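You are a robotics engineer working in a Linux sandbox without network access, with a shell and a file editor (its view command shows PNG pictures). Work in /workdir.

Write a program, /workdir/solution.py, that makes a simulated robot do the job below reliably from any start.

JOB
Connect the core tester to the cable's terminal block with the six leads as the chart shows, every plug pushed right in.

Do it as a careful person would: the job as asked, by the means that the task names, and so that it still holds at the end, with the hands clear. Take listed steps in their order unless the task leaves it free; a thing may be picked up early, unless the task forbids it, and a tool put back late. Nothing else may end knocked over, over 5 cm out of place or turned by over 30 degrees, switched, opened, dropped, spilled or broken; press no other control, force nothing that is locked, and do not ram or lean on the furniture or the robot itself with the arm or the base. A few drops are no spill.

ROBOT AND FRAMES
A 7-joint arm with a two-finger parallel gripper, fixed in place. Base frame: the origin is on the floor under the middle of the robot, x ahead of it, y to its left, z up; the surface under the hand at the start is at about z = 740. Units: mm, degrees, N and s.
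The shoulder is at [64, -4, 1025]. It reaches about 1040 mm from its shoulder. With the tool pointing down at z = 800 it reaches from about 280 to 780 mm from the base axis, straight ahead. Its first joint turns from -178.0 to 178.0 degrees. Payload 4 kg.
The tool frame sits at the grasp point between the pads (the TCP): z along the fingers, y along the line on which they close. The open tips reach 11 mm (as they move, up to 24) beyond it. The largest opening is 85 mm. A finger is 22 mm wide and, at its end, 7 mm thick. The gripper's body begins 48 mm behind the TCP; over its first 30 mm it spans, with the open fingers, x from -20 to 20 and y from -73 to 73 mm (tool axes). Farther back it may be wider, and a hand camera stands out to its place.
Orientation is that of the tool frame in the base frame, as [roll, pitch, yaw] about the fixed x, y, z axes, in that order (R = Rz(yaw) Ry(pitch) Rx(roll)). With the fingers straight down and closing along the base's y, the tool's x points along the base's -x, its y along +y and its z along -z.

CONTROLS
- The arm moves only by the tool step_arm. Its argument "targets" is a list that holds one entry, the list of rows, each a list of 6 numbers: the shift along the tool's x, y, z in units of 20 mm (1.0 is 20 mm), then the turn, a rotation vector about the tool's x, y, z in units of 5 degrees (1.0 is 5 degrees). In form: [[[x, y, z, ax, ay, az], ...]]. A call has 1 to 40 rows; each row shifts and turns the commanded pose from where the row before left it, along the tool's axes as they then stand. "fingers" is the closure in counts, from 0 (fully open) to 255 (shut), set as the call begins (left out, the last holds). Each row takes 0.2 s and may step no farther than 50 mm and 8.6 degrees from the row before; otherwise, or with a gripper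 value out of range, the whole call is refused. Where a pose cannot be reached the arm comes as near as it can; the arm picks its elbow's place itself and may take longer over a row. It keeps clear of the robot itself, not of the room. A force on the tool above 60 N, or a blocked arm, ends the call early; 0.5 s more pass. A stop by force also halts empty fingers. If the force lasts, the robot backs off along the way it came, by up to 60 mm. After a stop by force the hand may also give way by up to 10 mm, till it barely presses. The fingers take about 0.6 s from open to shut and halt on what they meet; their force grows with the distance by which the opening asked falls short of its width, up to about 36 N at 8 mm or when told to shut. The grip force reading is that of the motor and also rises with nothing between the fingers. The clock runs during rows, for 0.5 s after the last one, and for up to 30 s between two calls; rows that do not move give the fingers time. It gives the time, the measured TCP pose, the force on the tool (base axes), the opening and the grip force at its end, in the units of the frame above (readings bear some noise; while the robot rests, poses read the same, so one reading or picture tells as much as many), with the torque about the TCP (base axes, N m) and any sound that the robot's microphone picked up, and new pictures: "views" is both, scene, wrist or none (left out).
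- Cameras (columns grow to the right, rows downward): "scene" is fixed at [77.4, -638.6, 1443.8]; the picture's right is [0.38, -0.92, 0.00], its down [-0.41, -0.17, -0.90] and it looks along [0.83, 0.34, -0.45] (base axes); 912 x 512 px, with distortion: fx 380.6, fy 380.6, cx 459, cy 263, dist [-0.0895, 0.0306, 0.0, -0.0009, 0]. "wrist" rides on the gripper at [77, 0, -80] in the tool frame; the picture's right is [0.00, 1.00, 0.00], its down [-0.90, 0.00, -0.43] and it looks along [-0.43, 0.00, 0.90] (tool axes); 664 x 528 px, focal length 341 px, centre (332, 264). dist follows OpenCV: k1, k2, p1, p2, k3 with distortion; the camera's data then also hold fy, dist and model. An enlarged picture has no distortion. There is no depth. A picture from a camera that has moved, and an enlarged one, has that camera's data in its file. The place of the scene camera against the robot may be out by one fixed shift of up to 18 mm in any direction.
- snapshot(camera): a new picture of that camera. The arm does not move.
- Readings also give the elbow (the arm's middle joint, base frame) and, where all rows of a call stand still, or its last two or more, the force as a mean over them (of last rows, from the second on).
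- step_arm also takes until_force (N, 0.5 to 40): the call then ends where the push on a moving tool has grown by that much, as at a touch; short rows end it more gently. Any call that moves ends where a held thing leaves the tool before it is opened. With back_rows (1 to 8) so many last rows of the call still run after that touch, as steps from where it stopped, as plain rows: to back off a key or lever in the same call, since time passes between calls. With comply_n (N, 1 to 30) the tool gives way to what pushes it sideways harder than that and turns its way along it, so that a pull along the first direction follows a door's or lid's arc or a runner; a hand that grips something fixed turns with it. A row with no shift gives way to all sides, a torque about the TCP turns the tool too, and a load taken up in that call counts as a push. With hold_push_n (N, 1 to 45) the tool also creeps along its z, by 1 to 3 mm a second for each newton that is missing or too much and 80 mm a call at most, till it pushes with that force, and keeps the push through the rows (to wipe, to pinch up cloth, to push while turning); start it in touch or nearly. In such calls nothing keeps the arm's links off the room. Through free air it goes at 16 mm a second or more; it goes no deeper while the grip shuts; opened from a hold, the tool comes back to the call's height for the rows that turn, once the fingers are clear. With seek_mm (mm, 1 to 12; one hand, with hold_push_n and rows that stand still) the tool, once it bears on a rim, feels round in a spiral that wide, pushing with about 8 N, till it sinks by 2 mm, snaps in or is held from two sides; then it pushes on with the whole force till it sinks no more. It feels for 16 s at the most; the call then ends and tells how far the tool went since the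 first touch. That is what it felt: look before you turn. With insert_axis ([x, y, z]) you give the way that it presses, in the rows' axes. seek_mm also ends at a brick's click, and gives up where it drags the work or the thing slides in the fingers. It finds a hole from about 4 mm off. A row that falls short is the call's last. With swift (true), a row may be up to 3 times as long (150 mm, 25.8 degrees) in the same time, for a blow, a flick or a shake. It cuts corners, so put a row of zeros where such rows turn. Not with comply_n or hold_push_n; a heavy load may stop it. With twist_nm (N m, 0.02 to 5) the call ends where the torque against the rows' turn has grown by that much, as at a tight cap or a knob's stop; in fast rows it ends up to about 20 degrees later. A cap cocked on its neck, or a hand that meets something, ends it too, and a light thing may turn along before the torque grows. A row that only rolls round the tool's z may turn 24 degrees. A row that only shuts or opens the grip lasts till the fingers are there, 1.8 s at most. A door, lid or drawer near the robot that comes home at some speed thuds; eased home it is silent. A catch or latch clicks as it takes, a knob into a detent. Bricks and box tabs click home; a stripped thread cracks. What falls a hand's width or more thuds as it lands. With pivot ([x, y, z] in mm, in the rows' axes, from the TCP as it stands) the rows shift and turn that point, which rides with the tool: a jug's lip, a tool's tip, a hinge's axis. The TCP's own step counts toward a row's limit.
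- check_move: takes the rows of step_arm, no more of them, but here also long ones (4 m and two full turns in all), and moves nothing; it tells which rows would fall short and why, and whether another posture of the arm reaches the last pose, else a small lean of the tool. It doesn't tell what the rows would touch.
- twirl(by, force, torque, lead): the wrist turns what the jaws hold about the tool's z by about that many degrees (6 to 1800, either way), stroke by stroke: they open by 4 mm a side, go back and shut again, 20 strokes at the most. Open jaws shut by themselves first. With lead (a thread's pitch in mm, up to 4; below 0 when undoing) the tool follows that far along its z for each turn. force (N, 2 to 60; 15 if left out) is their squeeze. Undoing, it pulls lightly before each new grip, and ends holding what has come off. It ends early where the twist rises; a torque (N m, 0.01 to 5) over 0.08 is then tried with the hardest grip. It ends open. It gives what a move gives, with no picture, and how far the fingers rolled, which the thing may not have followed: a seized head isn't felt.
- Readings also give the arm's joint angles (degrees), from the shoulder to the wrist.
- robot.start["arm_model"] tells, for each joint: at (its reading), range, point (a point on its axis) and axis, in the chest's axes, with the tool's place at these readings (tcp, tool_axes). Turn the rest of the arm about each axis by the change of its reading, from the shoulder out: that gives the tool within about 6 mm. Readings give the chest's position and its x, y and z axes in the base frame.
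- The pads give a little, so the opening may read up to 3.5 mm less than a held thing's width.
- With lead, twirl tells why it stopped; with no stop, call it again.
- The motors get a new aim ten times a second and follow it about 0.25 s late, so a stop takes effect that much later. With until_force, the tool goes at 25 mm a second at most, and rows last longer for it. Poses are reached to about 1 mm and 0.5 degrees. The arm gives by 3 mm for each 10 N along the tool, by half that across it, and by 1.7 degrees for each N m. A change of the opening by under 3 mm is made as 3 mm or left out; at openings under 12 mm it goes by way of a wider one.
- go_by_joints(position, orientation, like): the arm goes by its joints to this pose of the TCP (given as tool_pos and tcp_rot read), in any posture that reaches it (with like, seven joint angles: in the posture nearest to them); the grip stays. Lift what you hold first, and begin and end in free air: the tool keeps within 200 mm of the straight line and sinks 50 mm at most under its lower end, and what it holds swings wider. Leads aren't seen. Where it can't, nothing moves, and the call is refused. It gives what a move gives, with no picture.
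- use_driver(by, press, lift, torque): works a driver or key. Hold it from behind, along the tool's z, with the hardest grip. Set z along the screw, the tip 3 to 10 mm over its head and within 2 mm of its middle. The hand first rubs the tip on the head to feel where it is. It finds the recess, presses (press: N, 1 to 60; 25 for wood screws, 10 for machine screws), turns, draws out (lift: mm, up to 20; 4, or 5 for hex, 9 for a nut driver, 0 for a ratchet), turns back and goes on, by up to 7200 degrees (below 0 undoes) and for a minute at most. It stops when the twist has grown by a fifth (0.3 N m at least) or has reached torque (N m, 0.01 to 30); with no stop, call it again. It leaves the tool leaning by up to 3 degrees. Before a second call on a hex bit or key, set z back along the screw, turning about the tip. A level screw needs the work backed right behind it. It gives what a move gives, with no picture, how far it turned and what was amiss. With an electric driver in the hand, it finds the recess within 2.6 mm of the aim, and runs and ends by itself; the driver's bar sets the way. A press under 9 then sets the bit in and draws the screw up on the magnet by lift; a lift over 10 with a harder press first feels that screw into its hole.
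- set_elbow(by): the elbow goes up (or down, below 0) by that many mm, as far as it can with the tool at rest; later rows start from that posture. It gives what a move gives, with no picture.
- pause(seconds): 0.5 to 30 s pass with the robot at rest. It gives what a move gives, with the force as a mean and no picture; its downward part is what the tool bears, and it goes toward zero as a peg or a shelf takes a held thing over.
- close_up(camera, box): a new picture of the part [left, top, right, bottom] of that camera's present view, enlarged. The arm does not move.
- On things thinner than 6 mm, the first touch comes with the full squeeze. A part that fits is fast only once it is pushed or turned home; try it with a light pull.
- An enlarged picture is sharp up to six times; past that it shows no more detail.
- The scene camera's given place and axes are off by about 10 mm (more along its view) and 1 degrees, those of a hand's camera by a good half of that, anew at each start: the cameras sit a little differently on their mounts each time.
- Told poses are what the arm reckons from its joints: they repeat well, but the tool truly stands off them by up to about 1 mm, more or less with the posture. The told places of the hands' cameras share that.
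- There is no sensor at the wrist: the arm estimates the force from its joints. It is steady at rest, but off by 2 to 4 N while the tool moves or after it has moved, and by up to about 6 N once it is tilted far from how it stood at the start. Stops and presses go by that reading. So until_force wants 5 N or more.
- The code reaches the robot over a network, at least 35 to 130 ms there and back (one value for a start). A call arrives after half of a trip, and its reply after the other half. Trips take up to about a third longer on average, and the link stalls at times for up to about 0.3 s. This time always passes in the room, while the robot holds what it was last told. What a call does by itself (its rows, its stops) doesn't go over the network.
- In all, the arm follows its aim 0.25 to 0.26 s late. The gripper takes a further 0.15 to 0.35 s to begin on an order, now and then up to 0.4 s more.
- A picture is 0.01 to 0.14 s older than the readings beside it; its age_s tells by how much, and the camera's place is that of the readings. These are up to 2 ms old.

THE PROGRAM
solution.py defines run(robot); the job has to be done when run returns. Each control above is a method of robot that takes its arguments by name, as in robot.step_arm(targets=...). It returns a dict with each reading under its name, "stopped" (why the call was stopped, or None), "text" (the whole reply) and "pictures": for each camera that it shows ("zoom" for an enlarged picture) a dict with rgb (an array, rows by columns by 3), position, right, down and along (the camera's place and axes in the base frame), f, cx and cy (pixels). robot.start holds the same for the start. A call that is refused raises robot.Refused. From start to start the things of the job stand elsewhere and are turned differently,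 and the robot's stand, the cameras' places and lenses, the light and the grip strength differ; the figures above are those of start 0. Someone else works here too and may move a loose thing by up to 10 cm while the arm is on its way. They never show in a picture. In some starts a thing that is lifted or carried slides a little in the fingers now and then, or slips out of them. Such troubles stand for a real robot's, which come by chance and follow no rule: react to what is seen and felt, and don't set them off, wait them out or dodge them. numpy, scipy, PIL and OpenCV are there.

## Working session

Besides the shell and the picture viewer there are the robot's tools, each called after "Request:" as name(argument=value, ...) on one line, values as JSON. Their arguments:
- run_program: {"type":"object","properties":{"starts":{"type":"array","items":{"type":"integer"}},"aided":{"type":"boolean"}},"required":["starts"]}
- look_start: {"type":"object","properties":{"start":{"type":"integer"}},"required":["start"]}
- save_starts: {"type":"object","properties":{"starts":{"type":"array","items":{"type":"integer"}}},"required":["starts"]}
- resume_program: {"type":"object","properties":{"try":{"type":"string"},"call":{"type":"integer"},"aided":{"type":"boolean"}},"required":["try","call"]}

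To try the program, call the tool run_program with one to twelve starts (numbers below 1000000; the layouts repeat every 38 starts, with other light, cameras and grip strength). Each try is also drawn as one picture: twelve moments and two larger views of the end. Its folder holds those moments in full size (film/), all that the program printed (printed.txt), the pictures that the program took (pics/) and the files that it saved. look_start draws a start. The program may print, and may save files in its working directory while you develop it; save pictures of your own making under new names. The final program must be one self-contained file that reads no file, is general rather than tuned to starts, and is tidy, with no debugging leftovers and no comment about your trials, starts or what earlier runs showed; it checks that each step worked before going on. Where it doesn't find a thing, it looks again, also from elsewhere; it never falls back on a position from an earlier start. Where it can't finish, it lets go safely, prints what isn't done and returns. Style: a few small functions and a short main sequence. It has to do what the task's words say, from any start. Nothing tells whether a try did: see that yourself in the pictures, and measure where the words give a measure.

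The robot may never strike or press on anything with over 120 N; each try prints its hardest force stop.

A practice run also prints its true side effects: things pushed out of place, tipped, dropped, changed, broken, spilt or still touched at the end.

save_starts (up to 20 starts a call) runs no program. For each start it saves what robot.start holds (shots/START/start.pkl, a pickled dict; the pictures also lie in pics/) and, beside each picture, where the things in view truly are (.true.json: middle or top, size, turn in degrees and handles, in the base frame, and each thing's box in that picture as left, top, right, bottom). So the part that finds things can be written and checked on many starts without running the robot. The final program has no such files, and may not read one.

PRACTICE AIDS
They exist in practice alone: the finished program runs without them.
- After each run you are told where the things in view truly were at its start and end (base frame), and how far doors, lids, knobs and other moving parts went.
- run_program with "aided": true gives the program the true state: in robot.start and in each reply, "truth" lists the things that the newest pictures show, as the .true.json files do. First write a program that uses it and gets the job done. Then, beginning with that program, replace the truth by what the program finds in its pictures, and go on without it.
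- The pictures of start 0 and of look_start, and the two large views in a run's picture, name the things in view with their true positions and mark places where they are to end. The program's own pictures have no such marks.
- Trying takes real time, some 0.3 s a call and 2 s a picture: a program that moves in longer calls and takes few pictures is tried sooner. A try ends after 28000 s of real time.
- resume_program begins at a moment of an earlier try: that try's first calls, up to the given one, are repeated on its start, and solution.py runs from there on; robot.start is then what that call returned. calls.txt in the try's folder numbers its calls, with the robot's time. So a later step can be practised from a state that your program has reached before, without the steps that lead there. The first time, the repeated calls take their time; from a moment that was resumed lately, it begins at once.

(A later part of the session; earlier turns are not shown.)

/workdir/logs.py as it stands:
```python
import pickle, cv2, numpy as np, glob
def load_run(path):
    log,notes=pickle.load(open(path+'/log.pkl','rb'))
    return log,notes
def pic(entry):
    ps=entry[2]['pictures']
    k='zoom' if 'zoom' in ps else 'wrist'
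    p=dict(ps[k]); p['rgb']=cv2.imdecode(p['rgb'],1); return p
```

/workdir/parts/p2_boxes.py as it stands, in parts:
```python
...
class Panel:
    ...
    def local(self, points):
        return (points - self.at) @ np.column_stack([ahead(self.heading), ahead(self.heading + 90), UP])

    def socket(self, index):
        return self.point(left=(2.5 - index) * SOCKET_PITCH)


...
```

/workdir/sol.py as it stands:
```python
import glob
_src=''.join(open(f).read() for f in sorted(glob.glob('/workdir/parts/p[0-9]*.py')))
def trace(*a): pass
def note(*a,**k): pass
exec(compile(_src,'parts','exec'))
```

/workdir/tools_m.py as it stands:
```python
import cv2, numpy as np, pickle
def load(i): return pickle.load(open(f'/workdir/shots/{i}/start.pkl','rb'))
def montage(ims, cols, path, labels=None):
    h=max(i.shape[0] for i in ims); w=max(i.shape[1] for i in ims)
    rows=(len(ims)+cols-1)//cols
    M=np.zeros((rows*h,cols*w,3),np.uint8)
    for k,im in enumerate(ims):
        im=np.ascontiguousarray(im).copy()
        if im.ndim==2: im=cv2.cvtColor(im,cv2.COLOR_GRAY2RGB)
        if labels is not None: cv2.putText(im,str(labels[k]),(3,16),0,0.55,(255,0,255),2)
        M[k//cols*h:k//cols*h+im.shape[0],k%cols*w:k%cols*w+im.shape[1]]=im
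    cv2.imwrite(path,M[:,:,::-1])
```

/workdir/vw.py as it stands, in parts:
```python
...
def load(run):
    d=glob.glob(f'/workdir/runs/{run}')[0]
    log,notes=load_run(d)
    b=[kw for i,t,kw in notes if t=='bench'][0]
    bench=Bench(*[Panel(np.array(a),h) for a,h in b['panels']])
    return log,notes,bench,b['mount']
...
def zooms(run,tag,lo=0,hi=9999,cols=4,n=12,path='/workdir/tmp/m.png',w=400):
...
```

```bash
cd /workdir && cat > t_tr.py <<'EOF'
from vw import *
log,notes,bench,mount=load(sys.argv[1]); col=sys.argv[2]; lo,hi=int(sys.argv[3]),int(sys.argv[4])
last={}
for i,e in enumerate(log):
    if not lo<=i<=hi: continue
    for t in e[2].get('truth',[]) or []:
        if t['name'].startswith(col) and 'plug' in t['name']:
            l=min((bench.socket(col,k).local(np.array(t['centre'])) for k in (0,1)),key=np.linalg.norm)
            key=t['name']+str(int(np.argmin([np.linalg.norm(bench.socket(col,k).local(np.array(t['centre']))) for k in (0,1)])))
            s=(tuple(l.round(0)),)
            if last.get(key)!=s: print(i,key,l.round(1),{k:v for k,v in t.items() if k not in('name','centre','box','boxes')}); last[key]=s
EOF
python3 t_tr.py 013_start8 yellow 100 2000 | cut -c1-220; python3 t_tr.py 013_start8 white 330 2000 | cut -c1-220;  python3 -c "
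from vw import *
zooms('013_start8','seat',140,420,n=12,w=480,cols=4)
"
```

```text
100 yellow plug1 [ 123.9 -243.7  -38. ] {'size': [14.0, 14.0, 56.0], 'yaw': -111.0, 'tilt': 90, 'foot_top_z': [740.0, 754.0]}
100 yellow plug1 [ 110.9 -278.7  -38. ] {'size': [14.0, 14.0, 56.0], 'yaw': -111.0, 'tilt': 90, 'foot_top_z': [740.0, 754.0]}
101 yellow plug1 [ 123.9 -243.7  -38. ] {'size': [14.0, 14.0, 56.0], 'yaw': -111.0, 'tilt': 90, 'foot_top_z': [740.0, 754.0]}
101 yellow plug1 [ 110.9 -278.7  -38. ] {'size': [14.0, 14.0, 56.0], 'yaw': -111.0, 'tilt': 90, 'foot_top_z': [740.0, 754.0]}
102 yellow plug1 [ 123.9 -243.7  -38. ] {'size': [14.0, 14.0, 56.0], 'yaw': -111.0, 'tilt': 90, 'foot_top_z': [740.0, 754.0]}
102 yellow plug1 [ 110.9 -278.7  -38. ] {'size': [14.0, 14.0, 56.0], 'yaw': -111.0, 'tilt': 90, 'foot_top_z': [740.0, 754.0]}
103 yellow plug1 [ 123.9 -243.7  -38. ] {'size': [14.0, 14.0, 56.0], 'yaw': -111.0, 'tilt': 90, 'foot_top_z': [740.0, 754.0]}
103 yellow plug1 [ 110.9 -278.7  -38. ] {'size': [14.0, 14.0, 56.0], 'yaw': -111.0, 'tilt': 90, 'foot_top_z': [740.0, 754.0]}
104 yellow plug1 [ 123.9 -243.7  -38. ] {'size': [14.0, 14.0, 56.0], 'yaw': -111.0, 'tilt': 90, 'foot_top_z': [740.0, 754.0]}
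104 yellow plug1 [ 110.9 -278.7  -38. ] {'size': [14.0, 14.0, 56.0], 'yaw': -111.0, 'tilt': 90, 'foot_top_z': [740.0, 754.0]}
105 yellow plug1 [ 123.9 -243.7  -38. ] {'size': [14.0, 14.0, 56.0], 'yaw': -111.0, 'tilt': 90, 'foot_top_z': [740.0, 754.0]}
105 yellow plug1 [ 110.9 -278.7  -38. ] {'size': [14.0, 14.0, 56.0], 'yaw': -111.0, 'tilt': 90, 'foot_top_z': [740.0, 754.0]}
106 yellow plug1 [ 123.9 -243.7  -38. ] {'size': [14.0, 14.0, 56.0], 'yaw': -111.0, 'tilt': 90, 'foot_top_z': [740.0, 754.0]}
106 yellow plug1 [ 110.9 -278.7  -38. ] {'size': [14.0, 14.0, 56.0], 'yaw': -111.0, 'tilt': 90, 'foot_top_z': [740.0, 754.0]}
107 yellow plug1 [ 123.9 -243.7  -38. ] {'size': [14.0, 14.0, 56.0], 'yaw': -111.0, 'tilt': 90, 'foot_top_z': [740.0, 754.0]}
107 yellow plug1 [ 110.9 -278.7  -38. ] {'size': [14.0, 14.0, 56.0], 'yaw': -111.0, 'tilt': 90, 'foot_top_z': [740.0, 754.0]}
108 yellow plug1 [ 123.9 -243.7  -38. ] {'size': [14.0, 14.0, 56.0], 'yaw': -111.0, 'tilt': 90, 'foot_top_z': [740.0, 754.0]}
108 yellow plug1 [ 110.9 -278.7  -38. ] {'size': [14.0, 14.0, 56.0], 'yaw': -111.0, 'tilt': 90, 'foot_top_z': [740.0, 754.0]}
109 yellow plug1 [ 123.9 -243.7  -38. ] {'size': [14.0, 14.0, 56.0], 'yaw': -111.0, 'tilt': 90, 'foot_top_z': [740.0, 754.0]}
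109 yellow plug1 [ 110.9 -278.7  -38. ] {'size': [14.0, 14.0, 56.0], 'yaw': -111.0, 'tilt': 90, 'foot_top_z': [740.0, 754.0]}
110 yellow plug1 [ 123.9 -243.7  -38. ] {'size': [14.0, 14.0, 56.0], 'yaw': -111.0, 'tilt': 90, 'foot_top_z': [740.0, 754.0]}
110 yellow plug1 [ 110.9 -278.7  -38. ] {'size': [14.0, 14.0, 56.0], 'yaw': -111.0, 'tilt': 90, 'foot_top_z': [740.0, 754.0]}
111 yellow plug1 [ 123.9 -243.7  -38. ] {'size': [14.0, 14.0, 56.0], 'yaw': -111.0, 'tilt': 90, 'foot_top_z': [740.0, 754.0]}
111 yellow plug1 [ 110.9 -278.7  -38. ] {'size': [14.0, 14.0, 56.0], 'yaw': -111.0, 'tilt': 90, 'foot_top_z': [740.0, 754.0]}
112 yellow plug1 [ 123.9 -243.7  -38. ] {'size': [14.0, 14.0, 56.0], 'yaw': -111.0, 'tilt': 90, 'foot_top_z': [740.0, 754.0]}
112 yellow plug1 [ 110.9 -278.7  -38. ] {'size': [14.0, 14.0, 56.0], 'yaw': -111.0, 'tilt': 90, 'foot_top_z': [740.0, 754.0]}
113 yellow plug1 [ 123.9 -243.7  -38. ] {'size': [14.0, 14.0, 56.0], 'yaw': -111.0, 'tilt': 90, 'foot_top_z': [740.0, 754.0]}
113 yellow plug1 [ 110.9 -278.7  -38. ] {'size': [14.0, 14.0, 56.0], 'yaw': -111.0, 'tilt': 90, 'foot_top_z': [740.0, 754.0]}
114 yellow plug1 [ 123.9 -243.7  -38. ] {'size': [14.0, 14.0, 56.0], 'yaw': -111.0, 'tilt': 90, 'foot_top_z': [740.0, 754.0]}
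114 yellow plug1 [ 110.9 -278.7  -38. ] {'size': [14.0, 14.0, 56.0], 'yaw': -111.0, 'tilt': 90, 'foot_top_z': [740.0, 754.0]}
115 yellow plug1 [ 123.9 -243.7  -38. ] {'size': [14.0, 14.0, 56.0], 'yaw': -111.0, 'tilt': 90, 'foot_top_z': [740.0, 754.0]}
115 yellow plug1 [ 110.9 -278.7  -38. ] {'size': [14.0, 14.0, 56.0], 'yaw': -111.0, 'tilt': 90, 'foot_top_z': [740.0, 754.0]}
116 yellow plug1 [ 123.9 -243.7  -38. ] {'size': [14.0, 14.0, 56.0], 'yaw': -111.0, 'tilt': 90, 'foot_top_z': [740.0, 754.0]}
116 yellow plug1 [ 110.9 -278.7  -38. ] {'size': [14.0, 14.0, 56.0], 'yaw': -111.0, 'tilt': 90, 'foot_top_z': [740.0, 754.0]}
117 yellow plug1 [ 123.9 -243.7  -38. ] {'size': [14.0, 14.0, 56.0], 'yaw': -111.0, 'tilt': 90, 'foot_top_z': [740.0, 754.0]}
117 yellow plug1 [ 110.9 -278.7  -38. ] {'size': [14.0, 14.0, 56.0], 'yaw': -111.0, 'tilt': 90, 'foot_top_z': [740.0, 754.0]}
118 yellow plug1 [ 123.9 -243.7  -38. ] {'size': [14.0, 14.0, 56.0], 'yaw': -111.0, 'tilt': 90, 'foot_top_z': [740.0, 754.0]}
118 yellow plug1 [ 110.9 -278.7  -38. ] {'size': [14.0, 14.0, 56.0], 'yaw': -111.0, 'tilt': 90, 'foot_top_z': [740.0, 754.0]}
119 yellow plug1 [ 123.9 -243.7  -38. ] {'size': [14.0, 14.0, 56.0], 'yaw': -111.0, 'tilt': 90, 'foot_top_z': [740.0, 754.0]}
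119 yellow plug1 [ 110.9 -278.7  -38. ] {'size': [14.0, 14.0, 56.0], 'yaw': -111.0, 'tilt': 90, 'foot_top_z': [740.0, 754.0]}
120 yellow plug1 [ 123.9 -243.7  -38. ] {'size': [14.0, 14.0, 56.0], 'yaw': -111.0, 'tilt': 90, 'foot_top_z': [740.0, 754.0]}
120 yellow plug1 [ 110.9 -278.7  -38. ] {'size': [14.0, 14.0, 56.0], 'yaw': -111.0, 'tilt': 90, 'foot_top_z': [740.0, 754.0]}
121 yellow plug1 [ 123.9 -243.7  -38. ] {'size': [14.0, 14.0, 56.0], 'yaw': -111.0, 'tilt': 90, 'foot_top_z': [740.0, 754.0]}
121 yellow plug1 [ 110.9 -278.7  -38. ] {'size': [14.0, 14.0, 56.0], 'yaw': -111.0, 'tilt': 90, 'foot_top_z': [740.0, 754.0]}
122 yellow plug1 [ 123.9 -243.7  -38. ] {'size': [14.0, 14.0, 56.0], 'yaw': -111.0, 'tilt': 90, 'foot_top_z': [740.0, 754.0]}
122 yellow plug1 [ 110.9 -278.7  -38. ] {'size': [14.0, 14.0, 56.0], 'yaw': -111.0, 'tilt': 90, 'foot_top_z': [740.0, 754.0]}
123 yellow plug1 [ 123.9 -243.7  -38. ] {'size': [14.0, 14.0, 56.0], 'yaw': -111.0, 'tilt': 90, 'foot_top_z': [740.0, 754.0]}
123 yellow plug1 [ 110.9 -278.7  -38. ] {'size': [14.0, 14.0, 56.0], 'yaw': -111.0, 'tilt': 90, 'foot_top_z': [740.0, 754.0]}
124 yellow plug1 [ 123.9 -243.7  -38. ] {'size': [14.0, 14.0, 56.0], 'yaw': -111.0, 'tilt': 90, 'foot_top_z': [740.0, 754.0]}
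124 yellow plug1 [ 110.9 -278.7  -38. ] {'size': [14.0, 14.0, 56.0], 'yaw': -111.0, 'tilt': 90, 'foot_top_z': [740.0, 754.0]}
125 yellow plug1 [ 123.9 -243.7  -38. ] {'size': [14.0, 14.0, 56.0], 'yaw': -111.0, 'tilt': 90, 'foot_top_z': [740.0, 754.0]}
125 yellow plug1 [ 110.9 -278.7  -38. ] {'size': [14.0, 14.0, 56.0], 'yaw': -111.0, 'tilt': 90, 'foot_top_z': [740.0, 754.0]}
126 yellow plug1 [ 123.9 -243.7  -38. ] {'size': [14.0, 14.0, 56.0], 'yaw': -111.0, 'tilt': 90, 'foot_top_z': [740.0, 754.0]}
126 yellow plug1 [ 110.9 -278.7  -38. ] {'size': [14.0, 14.0, 56.0], 'yaw': -111.0, 'tilt': 90, 'foot_top_z': [740.0, 754.0]}
127 yellow plug1 [ 123.9 -243.7  -38. ] {'size': [14.0, 14.0, 56.0], 'yaw': -111.0, 'tilt': 90, 'foot_top_z': [740.0, 754.0]}
127 yellow plug1 [ 110.9 -278.7  -38. ] {'size': [14.0, 14.0, 56.0], 'yaw': -111.0, 'tilt': 90, 'foot_top_z': [740.0, 754.0]}
128 yellow plug1 [ 123.9 -243.7  -38. ] {'size': [14.0, 14.0, 56.0], 'yaw': -111.0, 'tilt': 90, 'foot_top_z': [740.0, 754.0]}
128 yellow plug1 [ 110.9 -278.7  -38. ] {'size': [14.0, 14.0, 56.0], 'yaw': -111.0, 'tilt': 90, 'foot_top_z': [740.0, 754.0]}
129 yellow plug1 [ 123.9 -243.7  -38. ] {'size': [14.0, 14.0, 56.0], 'yaw': -111.0, 'tilt': 90, 'foot_top_z': [740.0, 754.0]}
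129 yellow plug1 [ 110.9 -278.7  -38. ] {'size': [14.0, 14.0, 56.0], 'yaw': -111.0, 'tilt': 90, 'foot_top_z': [740.0, 754.0]}
130 yellow plug1 [ 123.9 -243.7  -38. ] {'size': [14.0, 14.0, 56.0], 'yaw': -111.0, 'tilt': 90, 'foot_top_z': [740.0, 754.0]}
130 yellow plug1 [ 110.9 -278.7  -38. ] {'size': [14.0, 14.0, 56.0], 'yaw': -111.0, 'tilt': 90, 'foot_top_z': [740.0, 754.0]}
131 yellow plug1 [ 123.9 -243.7  -38. ] {'size': [14.0, 14.0, 56.0], 'yaw': -111.0, 'tilt': 90, 'foot_top_z': [740.0, 754.0]}
131 yellow plug1 [ 110.9 -278.7  -38. ] {'size': [14.0, 14.0, 56.0], 'yaw': -111.0, 'tilt': 90, 'foot_top_z': [740.0, 754.0]}
132 yellow plug1 [ 123.9 -243.7  -38. ] {'size': [14.0, 14.0, 56.0], 'yaw': -111.0, 'tilt': 90, 'foot_top_z': [740.0, 754.0]}
132 yellow plug1 [ 110.9 -278.7  -38. ] {'size': [14.0, 14.0, 56.0], 'yaw': -111.0, 'tilt': 90, 'foot_top_z': [740.0, 754.0]}
133 yellow plug1 [ 123.9 -243.7  -38. ] {'size': [14.0, 14.0, 56.0], 'yaw': -111.0, 'tilt': 90, 'foot_top_z': [740.0, 754.0]}
133 yellow plug1 [ 110.9 -278.7  -38. ] {'size': [14.0, 14.0, 56.0], 'yaw': -111.0, 'tilt': 90, 'foot_top_z': [740.0, 754.0]}
134 yellow plug1 [ 123.9 -243.7  -38. ] {'size': [14.0, 14.0, 56.0], 'yaw': -111.0, 'tilt': 90, 'foot_top_z': [740.0, 754.0]}
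134 yellow plug1 [ 110.9 -278.7  -38. ] {'size': [14.0, 14.0, 56.0], 'yaw': -111.0, 'tilt': 90, 'foot_top_z': [740.0, 754.0]}
135 yellow plug1 [ 123.9 -243.7  -38. ] {'size': [14.0, 14.0, 56.0], 'yaw': -111.0, 'tilt': 90, 'foot_top_z': [740.0, 754.0]}
135 yellow plug1 [ 110.9 -278.7  -38. ] {'size': [14.0, 14.0, 56.0], 'yaw': -111.0, 'tilt': 90, 'foot_top_z': [740.0, 754.0]}
136 yellow plug1 [ 123.9 -243.7  -38. ] {'size': [14.0, 14.0, 56.0], 'yaw': -111.0, 'tilt': 90, 'foot_top_z': [740.0, 754.0]}
136 yellow plug1 [ 110.9 -278.7  -38. ] {'size': [14.0, 14.0, 56.0], 'yaw': -111.0, 'tilt': 90, 'foot_top_z': [740.0, 754.0]}
137 yellow plug1 [ 123.9 -243.7  -38. ] {'size': [14.0, 14.0, 56.0], 'yaw': -111.0, 'tilt': 90, 'foot_top_z': [740.0, 754.0]}
137 yellow plug1 [ 110.9 -278.7  -38. ] {'size': [14.0, 14.0, 56.0], 'yaw': -111.0, 'tilt': 90, 'foot_top_z': [740.0, 754.0]}
138 yellow plug1 [ 123.9 -243.7  -38. ] {'size': [14.0, 14.0, 56.0], 'yaw': -111.0, 'tilt': 90, 'foot_top_z': [740.0, 754.0]}
138 yellow plug1 [ 110.9 -278.7  -38. ] {'size': [14.0, 14.0, 56.0], 'yaw': -111.0, 'tilt': 90, 'foot_top_z': [740.0, 754.0]}
139 yellow plug1 [ 123.9 -243.7  -38. ] {'size': [14.0, 14.0, 56.0], 'yaw': -111.0, 'tilt': 90, 'foot_top_z': [740.0, 754.0]}
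139 yellow plug1 [ 110.9 -278.7  -38. ] {'size': [14.0, 14.0, 56.0], 'yaw': -111.0, 'tilt': 90, 'foot_top_z': [740.0, 754.0]}
140 yellow plug1 [ 123.9 -243.7  -38. ] {'size': [14.0, 14.0, 56.0], 'yaw': -111.0, 'tilt': 90, 'foot_top_z': [740.0, 754.0]}
140 yellow plug1 [ 110.9 -278.7  -38. ] {'size': [14.0, 14.0, 56.0], 'yaw': -111.0, 'tilt': 90, 'foot_top_z': [740.0, 754.0]}
141 yellow plug1 [ 123.9 -243.7  -38. ] {'size': [14.0, 14.0, 56.0], 'yaw': -111.0, 'tilt': 90, 'foot_top_z': [740.0, 754.0]}
141 yellow plug1 [ 110.9 -278.7  -38. ] {'size': [14.0, 14.0, 56.0], 'yaw': -111.0, 'tilt': 90, 'foot_top_z': [740.0, 754.0]}
142 yellow plug1 [ 123.9 -243.7  -38. ] {'size': [14.0, 14.0, 56.0], 'yaw': -111.0, 'tilt': 90, 'foot_top_z': [740.0, 754.0]}
142 yellow plug1 [ 110.9 -278.7  -38. ] {'size': [14.0, 14.0, 56.0], 'yaw': -111.0, 'tilt': 90, 'foot_top_z': [740.0, 754.0]}
143 yellow plug1 [ 123.9 -243.7  -38. ] {'size': [14.0, 14.0, 56.0], 'yaw': -111.0, 'tilt': 90, 'foot_top_z': [740.0, 754.0]}
143 yellow plug1 [ 110.9 -278.7  -38. ] {'size': [14.0, 14.0, 56.0], 'yaw': -111.0, 'tilt': 90, 'foot_top_z': [740.0, 754.0]}
144 yellow plug1 [ 123.9 -243.7  -38. ] {'size': [14.0, 14.0, 56.0], 'yaw': -111.0, 'tilt': 90, 'foot_top_z': [740.0, 754.0]}
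144 yellow plug1 [ 110.9 -278.7  -38. ] {'size': [14.0, 14.0, 56.0], 'yaw': -111.0, 'tilt': 90, 'foot_top_z': [740.0, 754.0]}
145 yellow plug1 [ 123.9 -243.7  -38. ] {'size': [14.0, 14.0, 56.0], 'yaw': -111.0, 'tilt': 90, 'foot_top_z': [740.0, 754.0]}
145 yellow plug1 [ 110.9 -278.7  -38. ] {'size': [14.0, 14.0, 56.0], 'yaw': -111.0, 'tilt': 90, 'foot_top_z': [740.0, 754.0]}
146 yellow plug1 [ 123.9 -243.7  -38. ] {'size': [14.0, 14.0, 56.0], 'yaw': -111.0, 'tilt': 90, 'foot_top_z': [740.0, 754.0]}
146 yellow plug1 [ 110.9 -278.7  -38. ] {'size': [14.0, 14.0, 56.0], 'yaw': -111.0, 'tilt': 90, 'foot_top_z': [740.0, 754.0]}
147 yellow plug1 [ 123.9 -243.7  -38. ] {'size': [14.0, 14.0, 56.0], 'yaw': -111.0, 'tilt': 90, 'foot_top_z': [740.0, 754.0]}
147 yellow plug1 [ 110.9 -278.7  -38. ] {'size': [14.0, 14.0, 56.0], 'yaw': -111.0, 'tilt': 90, 'foot_top_z': [740.0, 754.0]}
148 yellow plug1 [ 123.9 -243.7  -38. ] {'size': [14.0, 14.0, 56.0], 'yaw': -111.0, 'tilt': 90, 'foot_top_z': [740.0, 754.0]}
148 yellow plug1 [ 110.9 -278.7  -38. ] {'size': [14.0, 14.0, 56.0], 'yaw': -111.0, 'tilt': 90, 'foot_top_z': [740.0, 754.0]}
149 yellow plug1 [ 123.9 -243.7  -38. ] {'size': [14.0, 14.0, 56.0], 'yaw': -111.0, 'tilt': 90, 'foot_top_z': [740.0, 754.0]}
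149 yellow plug1 [ 110.9 -278.7  -38. ] {'size': [14.0, 14.0, 56.0], 'yaw': -111.0, 'tilt': 90, 'foot_top_z': [740.0, 754.0]}
150 yellow plug1 [ 124.9 -239.7  -38. ] {'size': [14.0, 14.0, 56.0], 'yaw': -107.0, 'tilt': 90, 'foot_top_z': [740.0, 754.0]}
150 yellow plug1 [ 111.9 -256.7  -38. ] {'size': [14.0, 14.0, 56.0], 'yaw': -84.0, 'tilt': 90, 'foot_top_z': [740.0, 754.0]}
151 yellow plug1 [  37.9 -258.7  -38. ] {'size': [14.0, 14.0, 56.0], 'yaw': -116.0, 'tilt': 90, 'foot_top_z': [740.0, 754.0]}
151 yellow plug1 [-156.1 -257.8  -37. ] {'size': [14.0, 14.0, 56.0], 'yaw': -78.0, 'tilt': 81, 'foot_top_z': [734.0, 762.0]}
152 yellow plug1 [  37.9 -258.7  -38. ] {'size': [14.0, 14.0, 56.0], 'yaw': -116.0, 'tilt': 90, 'foot_top_z': [740.0, 754.0]}
152 yellow plug1 [-164.1 -248.8  -38. ] {'size': [14.0, 14.0, 56.0], 'yaw': -72.0, 'tilt': 86, 'foot_top_z': [737.0, 757.0]}
153 yellow plug1 [  37.9 -258.7  -38. ] {'size': [14.0, 14.0, 56.0], 'yaw': -116.0, 'tilt': 90, 'foot_top_z': [740.0, 754.0]}
153 yellow plug1 [-164.1 -248.8  -38. ] {'size': [14.0, 14.0, 56.0], 'yaw': -72.0, 'tilt': 86, 'foot_top_z': [737.0, 757.0]}
154 yellow plug1 [  37.9 -258.7  -38. ] {'size': [14.0, 14.0, 56.0], 'yaw': -116.0, 'tilt': 90, 'foot_top_z': [740.0, 754.0]}
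154 yellow plug1 [-164.1 -248.8  -38. ] {'size': [14.0, 14.0, 56.0], 'yaw': -72.0, 'tilt': 86, 'foot_top_z': [737.0, 757.0]}
155 yellow plug1 [  37.9 -258.7  -38. ] {'size': [14.0, 14.0, 56.0], 'yaw': -116.0, 'tilt': 90, 'foot_top_z': [740.0, 754.0]}
155 yellow plug1 [-164.1 -248.8  -38. ] {'size': [14.0, 14.0, 56.0], 'yaw': -72.0, 'tilt': 86, 'foot_top_z': [737.0, 757.0]}
156 yellow plug1 [  37.9 -258.7  -38. ] {'size': [14.0, 14.0, 56.0], 'yaw': -116.0, 'tilt': 90, 'foot_top_z': [740.0, 754.0]}
156 yellow plug1 [-164.1 -248.8  -38. ] {'size': [14.0, 14.0, 56.0], 'yaw': -72.0, 'tilt': 86, 'foot_top_z': [737.0, 757.0]}
157 yellow plug1 [  37.9 -258.7  -38. ] {'size': [14.0, 14.0, 56.0], 'yaw': -116.0, 'tilt': 90, 'foot_top_z': [740.0, 754.0]}
157 yellow plug1 [-164.1 -248.8  -38. ] {'size': [14.0, 14.0, 56.0], 'yaw': -72.0, 'tilt': 86, 'foot_top_z': [737.0, 757.0]}
158 yellow plug1 [  37.9 -258.7  -38. ] {'size': [14.0, 14.0, 56.0], 'yaw': -116.0, 'tilt': 90, 'foot_top_z': [740.0, 754.0]}
158 yellow plug1 [-164.1 -248.8  -38. ] {'size': [14.0, 14.0, 56.0], 'yaw': -72.0, 'tilt': 86, 'foot_top_z': [737.0, 757.0]}
159 yellow plug1 [  37.9 -258.7  -38. ] {'size': [14.0, 14.0, 56.0], 'yaw': -116.0, 'tilt': 90, 'foot_top_z': [740.0, 754.0]}
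159 yellow plug1 [-164.1 -248.8  -38. ] {'size': [14.0, 14.0, 56.0], 'yaw': -72.0, 'tilt': 86, 'foot_top_z': [737.0, 757.0]}
< truncated lines 121-308 >
...0, 794.0]}
297 yellow plug0 [-14.9   0.4   0. ] {'size': [14.0, 14.0, 56.0], 'yaw': 89.0, 'tilt': 91, 'foot_top_z': [776.0, 794.0]}
309 yellow plug0 [-14.9   0.4  -1. ] {'size': [14.0, 14.0, 56.0], 'yaw': 89.0, 'tilt': 91, 'foot_top_z': [775.0, 794.0]}
317 yellow plug0 [-14.9   0.4   0. ] {'size': [14.0, 14.0, 56.0], 'yaw': 90.0, 'tilt': 91, 'foot_top_z': [776.0, 794.0]}
362 yellow plug0 [-14.9  -0.6   0. ] {'size': [14.0, 14.0, 56.0], 'yaw': 90.0, 'tilt': 91, 'foot_top_z': [776.0, 794.0]}
567 yellow plug0 [-14.9  -0.6  -1. ] {'size': [14.0, 14.0, 56.0], 'yaw': 91.0, 'tilt': 92, 'foot_top_z': [775.0, 794.0]}
574 yellow plug0 [-14.9   0.4   0. ] {'size': [14.0, 14.0, 56.0], 'yaw': 89.0, 'tilt': 91, 'foot_top_z': [775.0, 794.0]}
575 yellow plug0 [-14.9   0.4  -1. ] {'size': [14.0, 14.0, 56.0], 'yaw': 89.0, 'tilt': 91, 'foot_top_z': [775.0, 794.0]}
576 yellow plug0 [-14.9   0.4   0. ] {'size': [14.0, 14.0, 56.0], 'yaw': 90.0, 'tilt': 91, 'foot_top_z': [776.0, 794.0]}
586 yellow plug0 [-14.9   0.4  -1. ] {'size': [14.0, 14.0, 56.0], 'yaw': 89.0, 'tilt': 91, 'foot_top_z': [775.0, 794.0]}
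593 yellow plug0 [-14.9   0.4   0. ] {'size': [14.0, 14.0, 56.0], 'yaw': 89.0, 'tilt': 91, 'foot_top_z': [775.0, 794.0]}
604 yellow plug0 [-14.9  -0.6   0. ] {'size': [14.0, 14.0, 56.0], 'yaw': 90.0, 'tilt': 91, 'foot_top_z': [776.0, 794.0]}
605 yellow plug0 [-14.9  -0.6  -1. ] {'size': [14.0, 14.0, 56.0], 'yaw': 90.0, 'tilt': 91, 'foot_top_z': [775.0, 794.0]}
606 yellow plug0 [-14.9   0.4  -1. ] {'size': [14.0, 14.0, 56.0], 'yaw': 90.0, 'tilt': 92, 'foot_top_z': [775.0, 794.0]}
614 yellow plug0 [-14.9   0.4   0. ] {'size': [14.0, 14.0, 56.0], 'yaw': 89.0, 'tilt': 91, 'foot_top_z': [776.0, 794.0]}
645 yellow plug0 [-14.9  -0.6   0. ] {'size': [14.0, 14.0, 56.0], 'yaw': 90.0, 'tilt': 91, 'foot_top_z': [776.0, 794.0]}
681 yellow plug1 [-16.1   0.3  -1. ] {'size': [14.0, 14.0, 56.0], 'yaw': -91.0, 'tilt': 92, 'foot_top_z': [774.0, 794.0]}
692 yellow plug1 [-15.1   0.3  -1. ] {'size': [14.0, 14.0, 56.0], 'yaw': -89.0, 'tilt': 93, 'foot_top_z': [774.0, 794.0]}
695 yellow plug1 [-15.1  -0.7   0. ] {'size': [14.0, 14.0, 56.0], 'yaw': -90.0, 'tilt': 91, 'foot_top_z': [775.0, 794.0]}
703 yellow plug1 [-16.1   0.3   0. ] {'size': [14.0, 14.0, 56.0], 'yaw': -90.0, 'tilt': 90, 'foot_top_z': [776.0, 794.0]}
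704 yellow plug1 [-15.1   0.3   0. ] {'size': [14.0, 14.0, 56.0], 'yaw': -90.0, 'tilt': 91, 'foot_top_z': [775.0, 794.0]}
705 yellow plug1 [-15.1  -0.7  -1. ] {'size': [14.0, 14.0, 56.0], 'yaw': -90.0, 'tilt': 92, 'foot_top_z': [775.0, 794.0]}
709 yellow plug1 [-14.1  -0.7  -1. ] {'size': [14.0, 14.0, 56.0], 'yaw': -89.0, 'tilt': 93, 'foot_top_z': [774.0, 794.0]}
711 yellow plug1 [-14.1   0.3   0. ] {'size': [14.0, 14.0, 56.0], 'yaw': -90.0, 'tilt': 91, 'foot_top_z': [776.0, 794.0]}
712 yellow plug1 [-14.1   0.3  -1. ] {'size': [14.0, 14.0, 56.0], 'yaw': -90.0, 'tilt': 91, 'foot_top_z': [775.0, 794.0]}
713 yellow plug1 [-14.1   0.3   0. ] {'size': [14.0, 14.0, 56.0], 'yaw': -90.0, 'tilt': 91, 'foot_top_z': [776.0, 794.0]}
721 yellow plug1 [-14.1   0.3  -1. ] {'size': [14.0, 14.0, 56.0], 'yaw': -90.0, 'tilt': 91, 'foot_top_z': [775.0, 793.0]}
726 yellow plug1 [-13.1   0.3  -1. ] {'size': [14.0, 14.0, 56.0], 'yaw': -90.0, 'tilt': 92, 'foot_top_z': [775.0, 794.0]}
727 yellow plug1 [-13.1   0.3   0. ] {'size': [14.0, 14.0, 56.0], 'yaw': -90.0, 'tilt': 91, 'foot_top_z': [776.0, 794.0]}
330 white plug1 [-35.1   0.3   1. ] {'size': [14.0, 14.0, 56.0], 'yaw': -89.0, 'tilt': 90, 'foot_top_z': [779.0, 793.0]}
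330 white plug1 [  41.  -220.7  -38. ] {'size': [14.0, 14.0, 56.0], 'yaw': -99.0, 'tilt': 90, 'foot_top_z': [740.0, 754.0]}
331 white plug1 [-35.1   0.3   1. ] {'size': [14.0, 14.0, 56.0], 'yaw': -89.0, 'tilt': 90, 'foot_top_z': [779.0, 793.0]}
331 white plug1 [  41.  -220.7  -38. ] {'size': [14.0, 14.0, 56.0], 'yaw': -99.0, 'tilt': 90, 'foot_top_z': [740.0, 754.0]}
332 white plug1 [-36.1   0.3   2. ] {'size': [14.0, 14.0, 56.0], 'yaw': -90.0, 'tilt': 90, 'foot_top_z': [780.0, 794.0]}
332 white plug1 [  41.  -220.7  -38. ] {'size': [14.0, 14.0, 56.0], 'yaw': -99.0, 'tilt': 90, 'foot_top_z': [740.0, 754.0]}
333 white plug1 [-33.1   0.3   1. ] {'size': [14.0, 14.0, 56.0], 'yaw': -90.0, 'tilt': 90, 'foot_top_z': [779.0, 793.0]}
333 white plug1 [  41.  -220.7  -38. ] {'size': [14.0, 14.0, 56.0], 'yaw': -99.0, 'tilt': 90, 'foot_top_z': [740.0, 754.0]}
334 white plug1 [-31.1   0.3   1. ] {'size': [14.0, 14.0, 56.0], 'yaw': -90.0, 'tilt': 90, 'foot_top_z': [779.0, 793.0]}
334 white plug1 [  41.  -220.7  -38. ] {'size': [14.0, 14.0, 56.0], 'yaw': -100.0, 'tilt': 90, 'foot_top_z': [740.0, 754.0]}
335 white plug1 [-23.1  -0.7   0. ] {'size': [14.0, 14.0, 56.0], 'yaw': -90.0, 'tilt': 90, 'foot_top_z': [778.0, 792.0]}
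335 white plug1 [  41.  -220.7  -38. ] {'size': [14.0, 14.0, 56.0], 'yaw': -100.0, 'tilt': 90, 'foot_top_z': [740.0, 754.0]}
336 white plug1 [-23.1  -0.7   0. ] {'size': [14.0, 14.0, 56.0], 'yaw': -90.0, 'tilt': 90, 'foot_top_z': [778.0, 792.0]}
336 white plug1 [  41.  -220.7  -38. ] {'size': [14.0, 14.0, 56.0], 'yaw': -100.0, 'tilt': 90, 'foot_top_z': [740.0, 754.0]}
337 white plug1 [-18.1  -0.7   0. ] {'size': [14.0, 14.0, 56.0], 'yaw': -90.0, 'tilt': 90, 'foot_top_z': [778.0, 792.0]}
337 white plug1 [  41.  -220.7  -38. ] {'size': [14.0, 14.0, 56.0], 'yaw': -100.0, 'tilt': 90, 'foot_top_z': [740.0, 754.0]}
338 white plug1 [-16.1  -0.7   0. ] {'size': [14.0, 14.0, 56.0], 'yaw': -90.0, 'tilt': 90, 'foot_top_z': [778.0, 792.0]}
338 white plug1 [  41.  -220.7  -38. ] {'size': [14.0, 14.0, 56.0], 'yaw': -100.0, 'tilt': 90, 'foot_top_z': [740.0, 754.0]}
339 white plug1 [-15.1  -0.7  -1. ] {'size': [14.0, 14.0, 56.0], 'yaw': -90.0, 'tilt': 92, 'foot_top_z': [776.0, 793.0]}
339 white plug1 [  41.  -220.7  -38. ] {'size': [14.0, 14.0, 56.0], 'yaw': -100.0, 'tilt': 90, 'foot_top_z': [740.0, 754.0]}
340 white plug1 [-15.1  -0.7  -1. ] {'size': [14.0, 14.0, 56.0], 'yaw': -90.0, 'tilt': 92, 'foot_top_z': [776.0, 793.0]}
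340 white plug1 [  41.  -220.7  -38. ] {'size': [14.0, 14.0, 56.0], 'yaw': -100.0, 'tilt': 90, 'foot_top_z': [740.0, 754.0]}
341 white plug1 [-15.1  -0.7  -1. ] {'size': [14.0, 14.0, 56.0], 'yaw': -90.0, 'tilt': 92, 'foot_top_z': [775.0, 793.0]}
341 white plug1 [  41.  -220.7  -38. ] {'size': [14.0, 14.0, 56.0], 'yaw': -100.0, 'tilt': 90, 'foot_top_z': [740.0, 754.0]}
342 white plug1 [-10.1  -0.7   0. ] {'size': [14.0, 14.0, 56.0], 'yaw': -91.0, 'tilt': 91, 'foot_top_z': [775.0, 794.0]}
342 white plug1 [  41.  -220.7  -38. ] {'size': [14.0, 14.0, 56.0], 'yaw': -101.0, 'tilt': 90, 'foot_top_z': [740.0, 754.0]}
343 white plug1 [-10.1  -0.7   0. ] {'size': [14.0, 14.0, 56.0], 'yaw': -91.0, 'tilt': 91, 'foot_top_z': [775.0, 794.0]}
343 white plug1 [  41.  -220.7  -38. ] {'size': [14.0, 14.0, 56.0], 'yaw': -101.0, 'tilt': 90, 'foot_top_z': [740.0, 754.0]}
344 white plug1 [-10.1  -0.7  -1. ] {'size': [14.0, 14.0, 56.0], 'yaw': -91.0, 'tilt': 92, 'foot_top_z': [775.0, 794.0]}
344 white plug1 [  41.  -220.7  -38. ] {'size': [14.0, 14.0, 56.0], 'yaw': -101.0, 'tilt': 90, 'foot_top_z': [740.0, 754.0]}
345 white plug1 [-10.1  -0.7   0. ] {'size': [14.0, 14.0, 56.0], 'yaw': -91.0, 'tilt': 91, 'foot_top_z': [775.0, 794.0]}
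345 white plug1 [  41.  -220.7  -38. ] {'size': [14.0, 14.0, 56.0], 'yaw': -101.0, 'tilt': 90, 'foot_top_z': [740.0, 754.0]}
346 white plug1 [-10.1  -0.7   0. ] {'size': [14.0, 14.0, 56.0], 'yaw': -91.0, 'tilt': 91, 'foot_top_z': [775.0, 794.0]}
346 white plug1 [  41.  -220.7  -38. ] {'size': [14.0, 14.0, 56.0], 'yaw': -101.0, 'tilt': 90, 'foot_top_z': [740.0, 754.0]}
347 white plug1 [-10.1  -0.7   0. ] {'size': [14.0, 14.0, 56.0], 'yaw': -91.0, 'tilt': 91, 'foot_top_z': [775.0, 794.0]}
347 white plug1 [  41.  -220.7  -38. ] {'size': [14.0, 14.0, 56.0], 'yaw': -101.0, 'tilt': 90, 'foot_top_z': [740.0, 754.0]}
348 white plug1 [-10.1  -0.7   0. ] {'size': [14.0, 14.0, 56.0], 'yaw': -91.0, 'tilt': 91, 'foot_top_z': [775.0, 794.0]}
348 white plug1 [  41.  -220.7  -38. ] {'size': [14.0, 14.0, 56.0], 'yaw': -101.0, 'tilt': 90, 'foot_top_z': [740.0, 754.0]}
349 white plug1 [-10.1  -0.7   0. ] {'size': [14.0, 14.0, 56.0], 'yaw': -91.0, 'tilt': 91, 'foot_top_z': [775.0, 794.0]}
349 white plug1 [  41.  -220.7  -38. ] {'size': [14.0, 14.0, 56.0], 'yaw': -101.0, 'tilt': 90, 'foot_top_z': [740.0, 754.0]}
350 white plug1 [-10.1  -0.7   0. ] {'size': [14.0, 14.0, 56.0], 'yaw': -91.0, 'tilt': 91, 'foot_top_z': [775.0, 794.0]}
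350 white plug1 [  41.  -220.7  -38. ] {'size': [14.0, 14.0, 56.0], 'yaw': -101.0, 'tilt': 90, 'foot_top_z': [740.0, 754.0]}
351 white plug1 [-10.1  -0.7   0. ] {'size': [14.0, 14.0, 56.0], 'yaw': -91.0, 'tilt': 91, 'foot_top_z': [775.0, 794.0]}
351 white plug1 [  41.  -220.7  -38. ] {'size': [14.0, 14.0, 56.0], 'yaw': -101.0, 'tilt': 90, 'foot_top_z': [740.0, 754.0]}
352 white plug1 [-10.1  -0.7   0. ] {'size': [14.0, 14.0, 56.0], 'yaw': -91.0, 'tilt': 91, 'foot_top_z': [775.0, 794.0]}
352 white plug1 [  41.  -220.7  -38. ] {'size': [14.0, 14.0, 56.0], 'yaw': -101.0, 'tilt': 90, 'foot_top_z': [740.0, 754.0]}
353 white plug1 [-10.1  -0.7   0. ] {'size': [14.0, 14.0, 56.0], 'yaw': -91.0, 'tilt': 91, 'foot_top_z': [775.0, 794.0]}
353 white plug1 [  41.  -220.7  -38. ] {'size': [14.0, 14.0, 56.0], 'yaw': -101.0, 'tilt': 90, 'foot_top_z': [740.0, 754.0]}
354 white plug1 [-10.1  -0.7   0. ] {'size': [14.0, 14.0, 56.0], 'yaw': -91.0, 'tilt': 91, 'foot_top_z': [775.0, 794.0]}
354 white plug1 [  41.  -220.7  -38. ] {'size': [14.0, 14.0, 56.0], 'yaw': -101.0, 'tilt': 90, 'foot_top_z': [740.0, 754.0]}
355 white plug1 [-10.1  -0.7   0. ] {'size': [14.0, 14.0, 56.0], 'yaw': -90.0, 'tilt': 91, 'foot_top_z': [775.0, 794.0]}
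355 white plug1 [  41.  -220.7  -38. ] {'size': [14.0, 14.0, 56.0], 'yaw': -102.0, 'tilt': 90, 'foot_top_z': [738.0, 755.0]}
356 white plug1 [-10.1  -0.7   0. ] {'size': [14.0, 14.0, 56.0], 'yaw': -90.0, 'tilt': 91, 'foot_top_z': [775.0, 794.0]}
356 white plug1 [  12.  -214.7   26. ] {'size': [14.0, 14.0, 56.0], 'yaw': -102.0, 'tilt': 90, 'foot_top_z': [802.0, 819.0]}
357 white plug1 [-10.1  -0.7   0. ] {'size': [14.0, 14.0, 56.0], 'yaw': -90.0, 'tilt': 91, 'foot_top_z': [776.0, 794.0]}
357 white plug0 [-37.   -0.6   0. ] {'size': [14.0, 14.0, 56.0], 'yaw': -91.0, 'tilt': 90, 'foot_top_z': [776.0, 793.0]}
358 white plug0 [-36.   -0.6  -1. ] {'size': [14.0, 14.0, 56.0], 'yaw': -91.0, 'tilt': 90, 'foot_top_z': [776.0, 793.0]}
360 white plug0 [-34.   -0.6   0. ] {'size': [14.0, 14.0, 56.0], 'yaw': -90.0, 'tilt': 91, 'foot_top_z': [776.0, 794.0]}
361 white plug0 [-32.    0.4   0. ] {'size': [14.0, 14.0, 56.0], 'yaw': -90.0, 'tilt': 91, 'foot_top_z': [776.0, 794.0]}
362 white plug0 [-29.    0.4   0. ] {'size': [14.0, 14.0, 56.0], 'yaw': -90.0, 'tilt': 91, 'foot_top_z': [776.0, 794.0]}
363 white plug0 [-23.   -0.6   0. ] {'size': [14.0, 14.0, 56.0], 'yaw': -90.0, 'tilt': 91, 'foot_top_z': [776.0, 793.0]}
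365 white plug0 [-18.   -0.6   0. ] {'size': [14.0, 14.0, 56.0], 'yaw': -90.0, 'tilt': 91, 'foot_top_z': [776.0, 793.0]}
366 white plug0 [-16.   -0.6   0. ] {'size': [14.0, 14.0, 56.0], 'yaw': -90.0, 'tilt': 90, 'foot_top_z': [776.0, 793.0]}
367 white plug0 [-15.   -0.6   0. ] {'size': [14.0, 14.0, 56.0], 'yaw': -90.0, 'tilt': 91, 'foot_top_z': [776.0, 794.0]}
368 white plug0 [-14.   -0.6  -1. ] {'size': [14.0, 14.0, 56.0], 'yaw': -89.0, 'tilt': 91, 'foot_top_z': [775.0, 794.0]}
371 white plug0 [-12.   -0.6   0. ] {'size': [14.0, 14.0, 56.0], 'yaw': -89.0, 'tilt': 90, 'foot_top_z': [776.0, 794.0]}
375 white plug0 [-12.   -0.6  -1. ] {'size': [14.0, 14.0, 56.0], 'yaw': -89.0, 'tilt': 91, 'foot_top_z': [775.0, 794.0]}
376 white plug0 [-13.   -0.6   0. ] {'size': [14.0, 14.0, 56.0], 'yaw': -90.0, 'tilt': 90, 'foot_top_z': [776.0, 794.0]}
388 white plug0 [-13.    0.4  -1. ] {'size': [14.0, 14.0, 56.0], 'yaw': -90.0, 'tilt': 92, 'foot_top_z': [775.0, 794.0]}
391 white plug0 [-12.    0.4  -1. ] {'size': [14.0, 14.0, 56.0], 'yaw': -90.0, 'tilt': 92, 'foot_top_z': [775.0, 794.0]}
396 white plug0 [-12.   -0.6   0. ] {'size': [14.0, 14.0, 56.0], 'yaw': -90.0, 'tilt': 91, 'foot_top_z': [776.0, 794.0]}
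405 white plug0 [-12.    0.4   0. ] {'size': [14.0, 14.0, 56.0], 'yaw': -90.0, 'tilt': 91, 'foot_top_z': [776.0, 794.0]}
409 white plug0 [-12.    0.4  -1. ] {'size': [14.0, 14.0, 56.0], 'yaw': -90.0, 'tilt': 91, 'foot_top_z': [775.0, 794.0]}
414 white plug0 [-12.    0.4   0. ] {'size': [14.0, 14.0, 56.0], 'yaw': -90.0, 'tilt': 91, 'foot_top_z': [775.0, 794.0]}
415 white plug0 [-13.    0.4   0. ] {'size': [14.0, 14.0, 56.0], 'yaw': -90.0, 'tilt': 91, 'foot_top_z': [775.0, 794.0]}
422 white plug1 [-10.1   0.3   0. ] {'size': [14.0, 14.0, 56.0], 'yaw': -90.0, 'tilt': 90, 'foot_top_z': [776.0, 794.0]}
422 white plug0 [-13.   -0.6   0. ] {'size': [14.0, 14.0, 56.0], 'yaw': -90.0, 'tilt': 91, 'foot_top_z': [775.0, 794.0]}
424 white plug0 [-13.    0.4   0. ] {'size': [14.0, 14.0, 56.0], 'yaw': -90.0, 'tilt': 91, 'foot_top_z': [775.0, 794.0]}
425 white plug0 [-13.    0.4  -1. ] {'size': [14.0, 14.0, 56.0], 'yaw': -90.0, 'tilt': 92, 'foot_top_z': [775.0, 794.0]}
426 white plug0 [-12.    0.4  -1. ] {'size': [14.0, 14.0, 56.0], 'yaw': -90.0, 'tilt': 92, 'foot_top_z': [775.0, 794.0]}
433 white plug0 [-12.    0.4   0. ] {'size': [14.0, 14.0, 56.0], 'yaw': -90.0, 'tilt': 91, 'foot_top_z': [775.0, 794.0]}
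434 white plug0 [-13.    0.4   0. ] {'size': [14.0, 14.0, 56.0], 'yaw': -90.0, 'tilt': 91, 'foot_top_z': [775.0, 794.0]}
468 white plug0 [-13.   -0.6   0. ] {'size': [14.0, 14.0, 56.0], 'yaw': -90.0, 'tilt': 91, 'foot_top_z': [776.0, 794.0]}
630 white plug0 [-13.   -0.6  -1. ] {'size': [14.0, 14.0, 56.0], 'yaw': -90.0, 'tilt': 92, 'foot_top_z': [775.0, 794.0]}
631 white plug0 [-13.    0.4  -1. ] {'size': [14.0, 14.0, 56.0], 'yaw': -90.0, 'tilt': 92, 'foot_top_z': [775.0, 794.0]}
632 white plug0 [-12.    0.4  -1. ] {'size': [14.0, 14.0, 56.0], 'yaw': -90.0, 'tilt': 92, 'foot_top_z': [775.0, 794.0]}
635 white plug0 [-12.   -0.6   0. ] {'size': [14.0, 14.0, 56.0], 'yaw': -89.0, 'tilt': 91, 'foot_top_z': [776.0, 794.0]}
647 white plug0 [-12.   -0.6  -1. ] {'size': [14.0, 14.0, 56.0], 'yaw': -89.0, 'tilt': 91, 'foot_top_z': [775.0, 794.0]}
649 white plug0 [-12.    0.4  -1. ] {'size': [14.0, 14.0, 56.0], 'yaw': -90.0, 'tilt': 92, 'foot_top_z': [775.0, 794.0]}
653 white plug0 [-12.   -0.6   0. ] {'size': [14.0, 14.0, 56.0], 'yaw': -90.0, 'tilt': 90, 'foot_top_z': [776.0, 794.0]}
665 white plug0 [-12.   -0.6  -1. ] {'size': [14.0, 14.0, 56.0], 'yaw': -90.0, 'tilt': 92, 'foot_top_z': [775.0, 794.0]}
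667 white plug0 [-12.    0.4  -1. ] {'size': [14.0, 14.0, 56.0], 'yaw': -90.0, 'tilt': 92, 'foot_top_z': [775.0, 794.0]}
670 white plug0 [-12.   -0.6   0. ] {'size': [14.0, 14.0, 56.0], 'yaw': -89.0, 'tilt': 91, 'foot_top_z': [776.0, 794.0]}
683 white plug0 [-13.   -0.6   0. ] {'size': [14.0, 14.0, 56.0], 'yaw': -90.0, 'tilt': 89, 'foot_top_z': [777.0, 794.0]}
```

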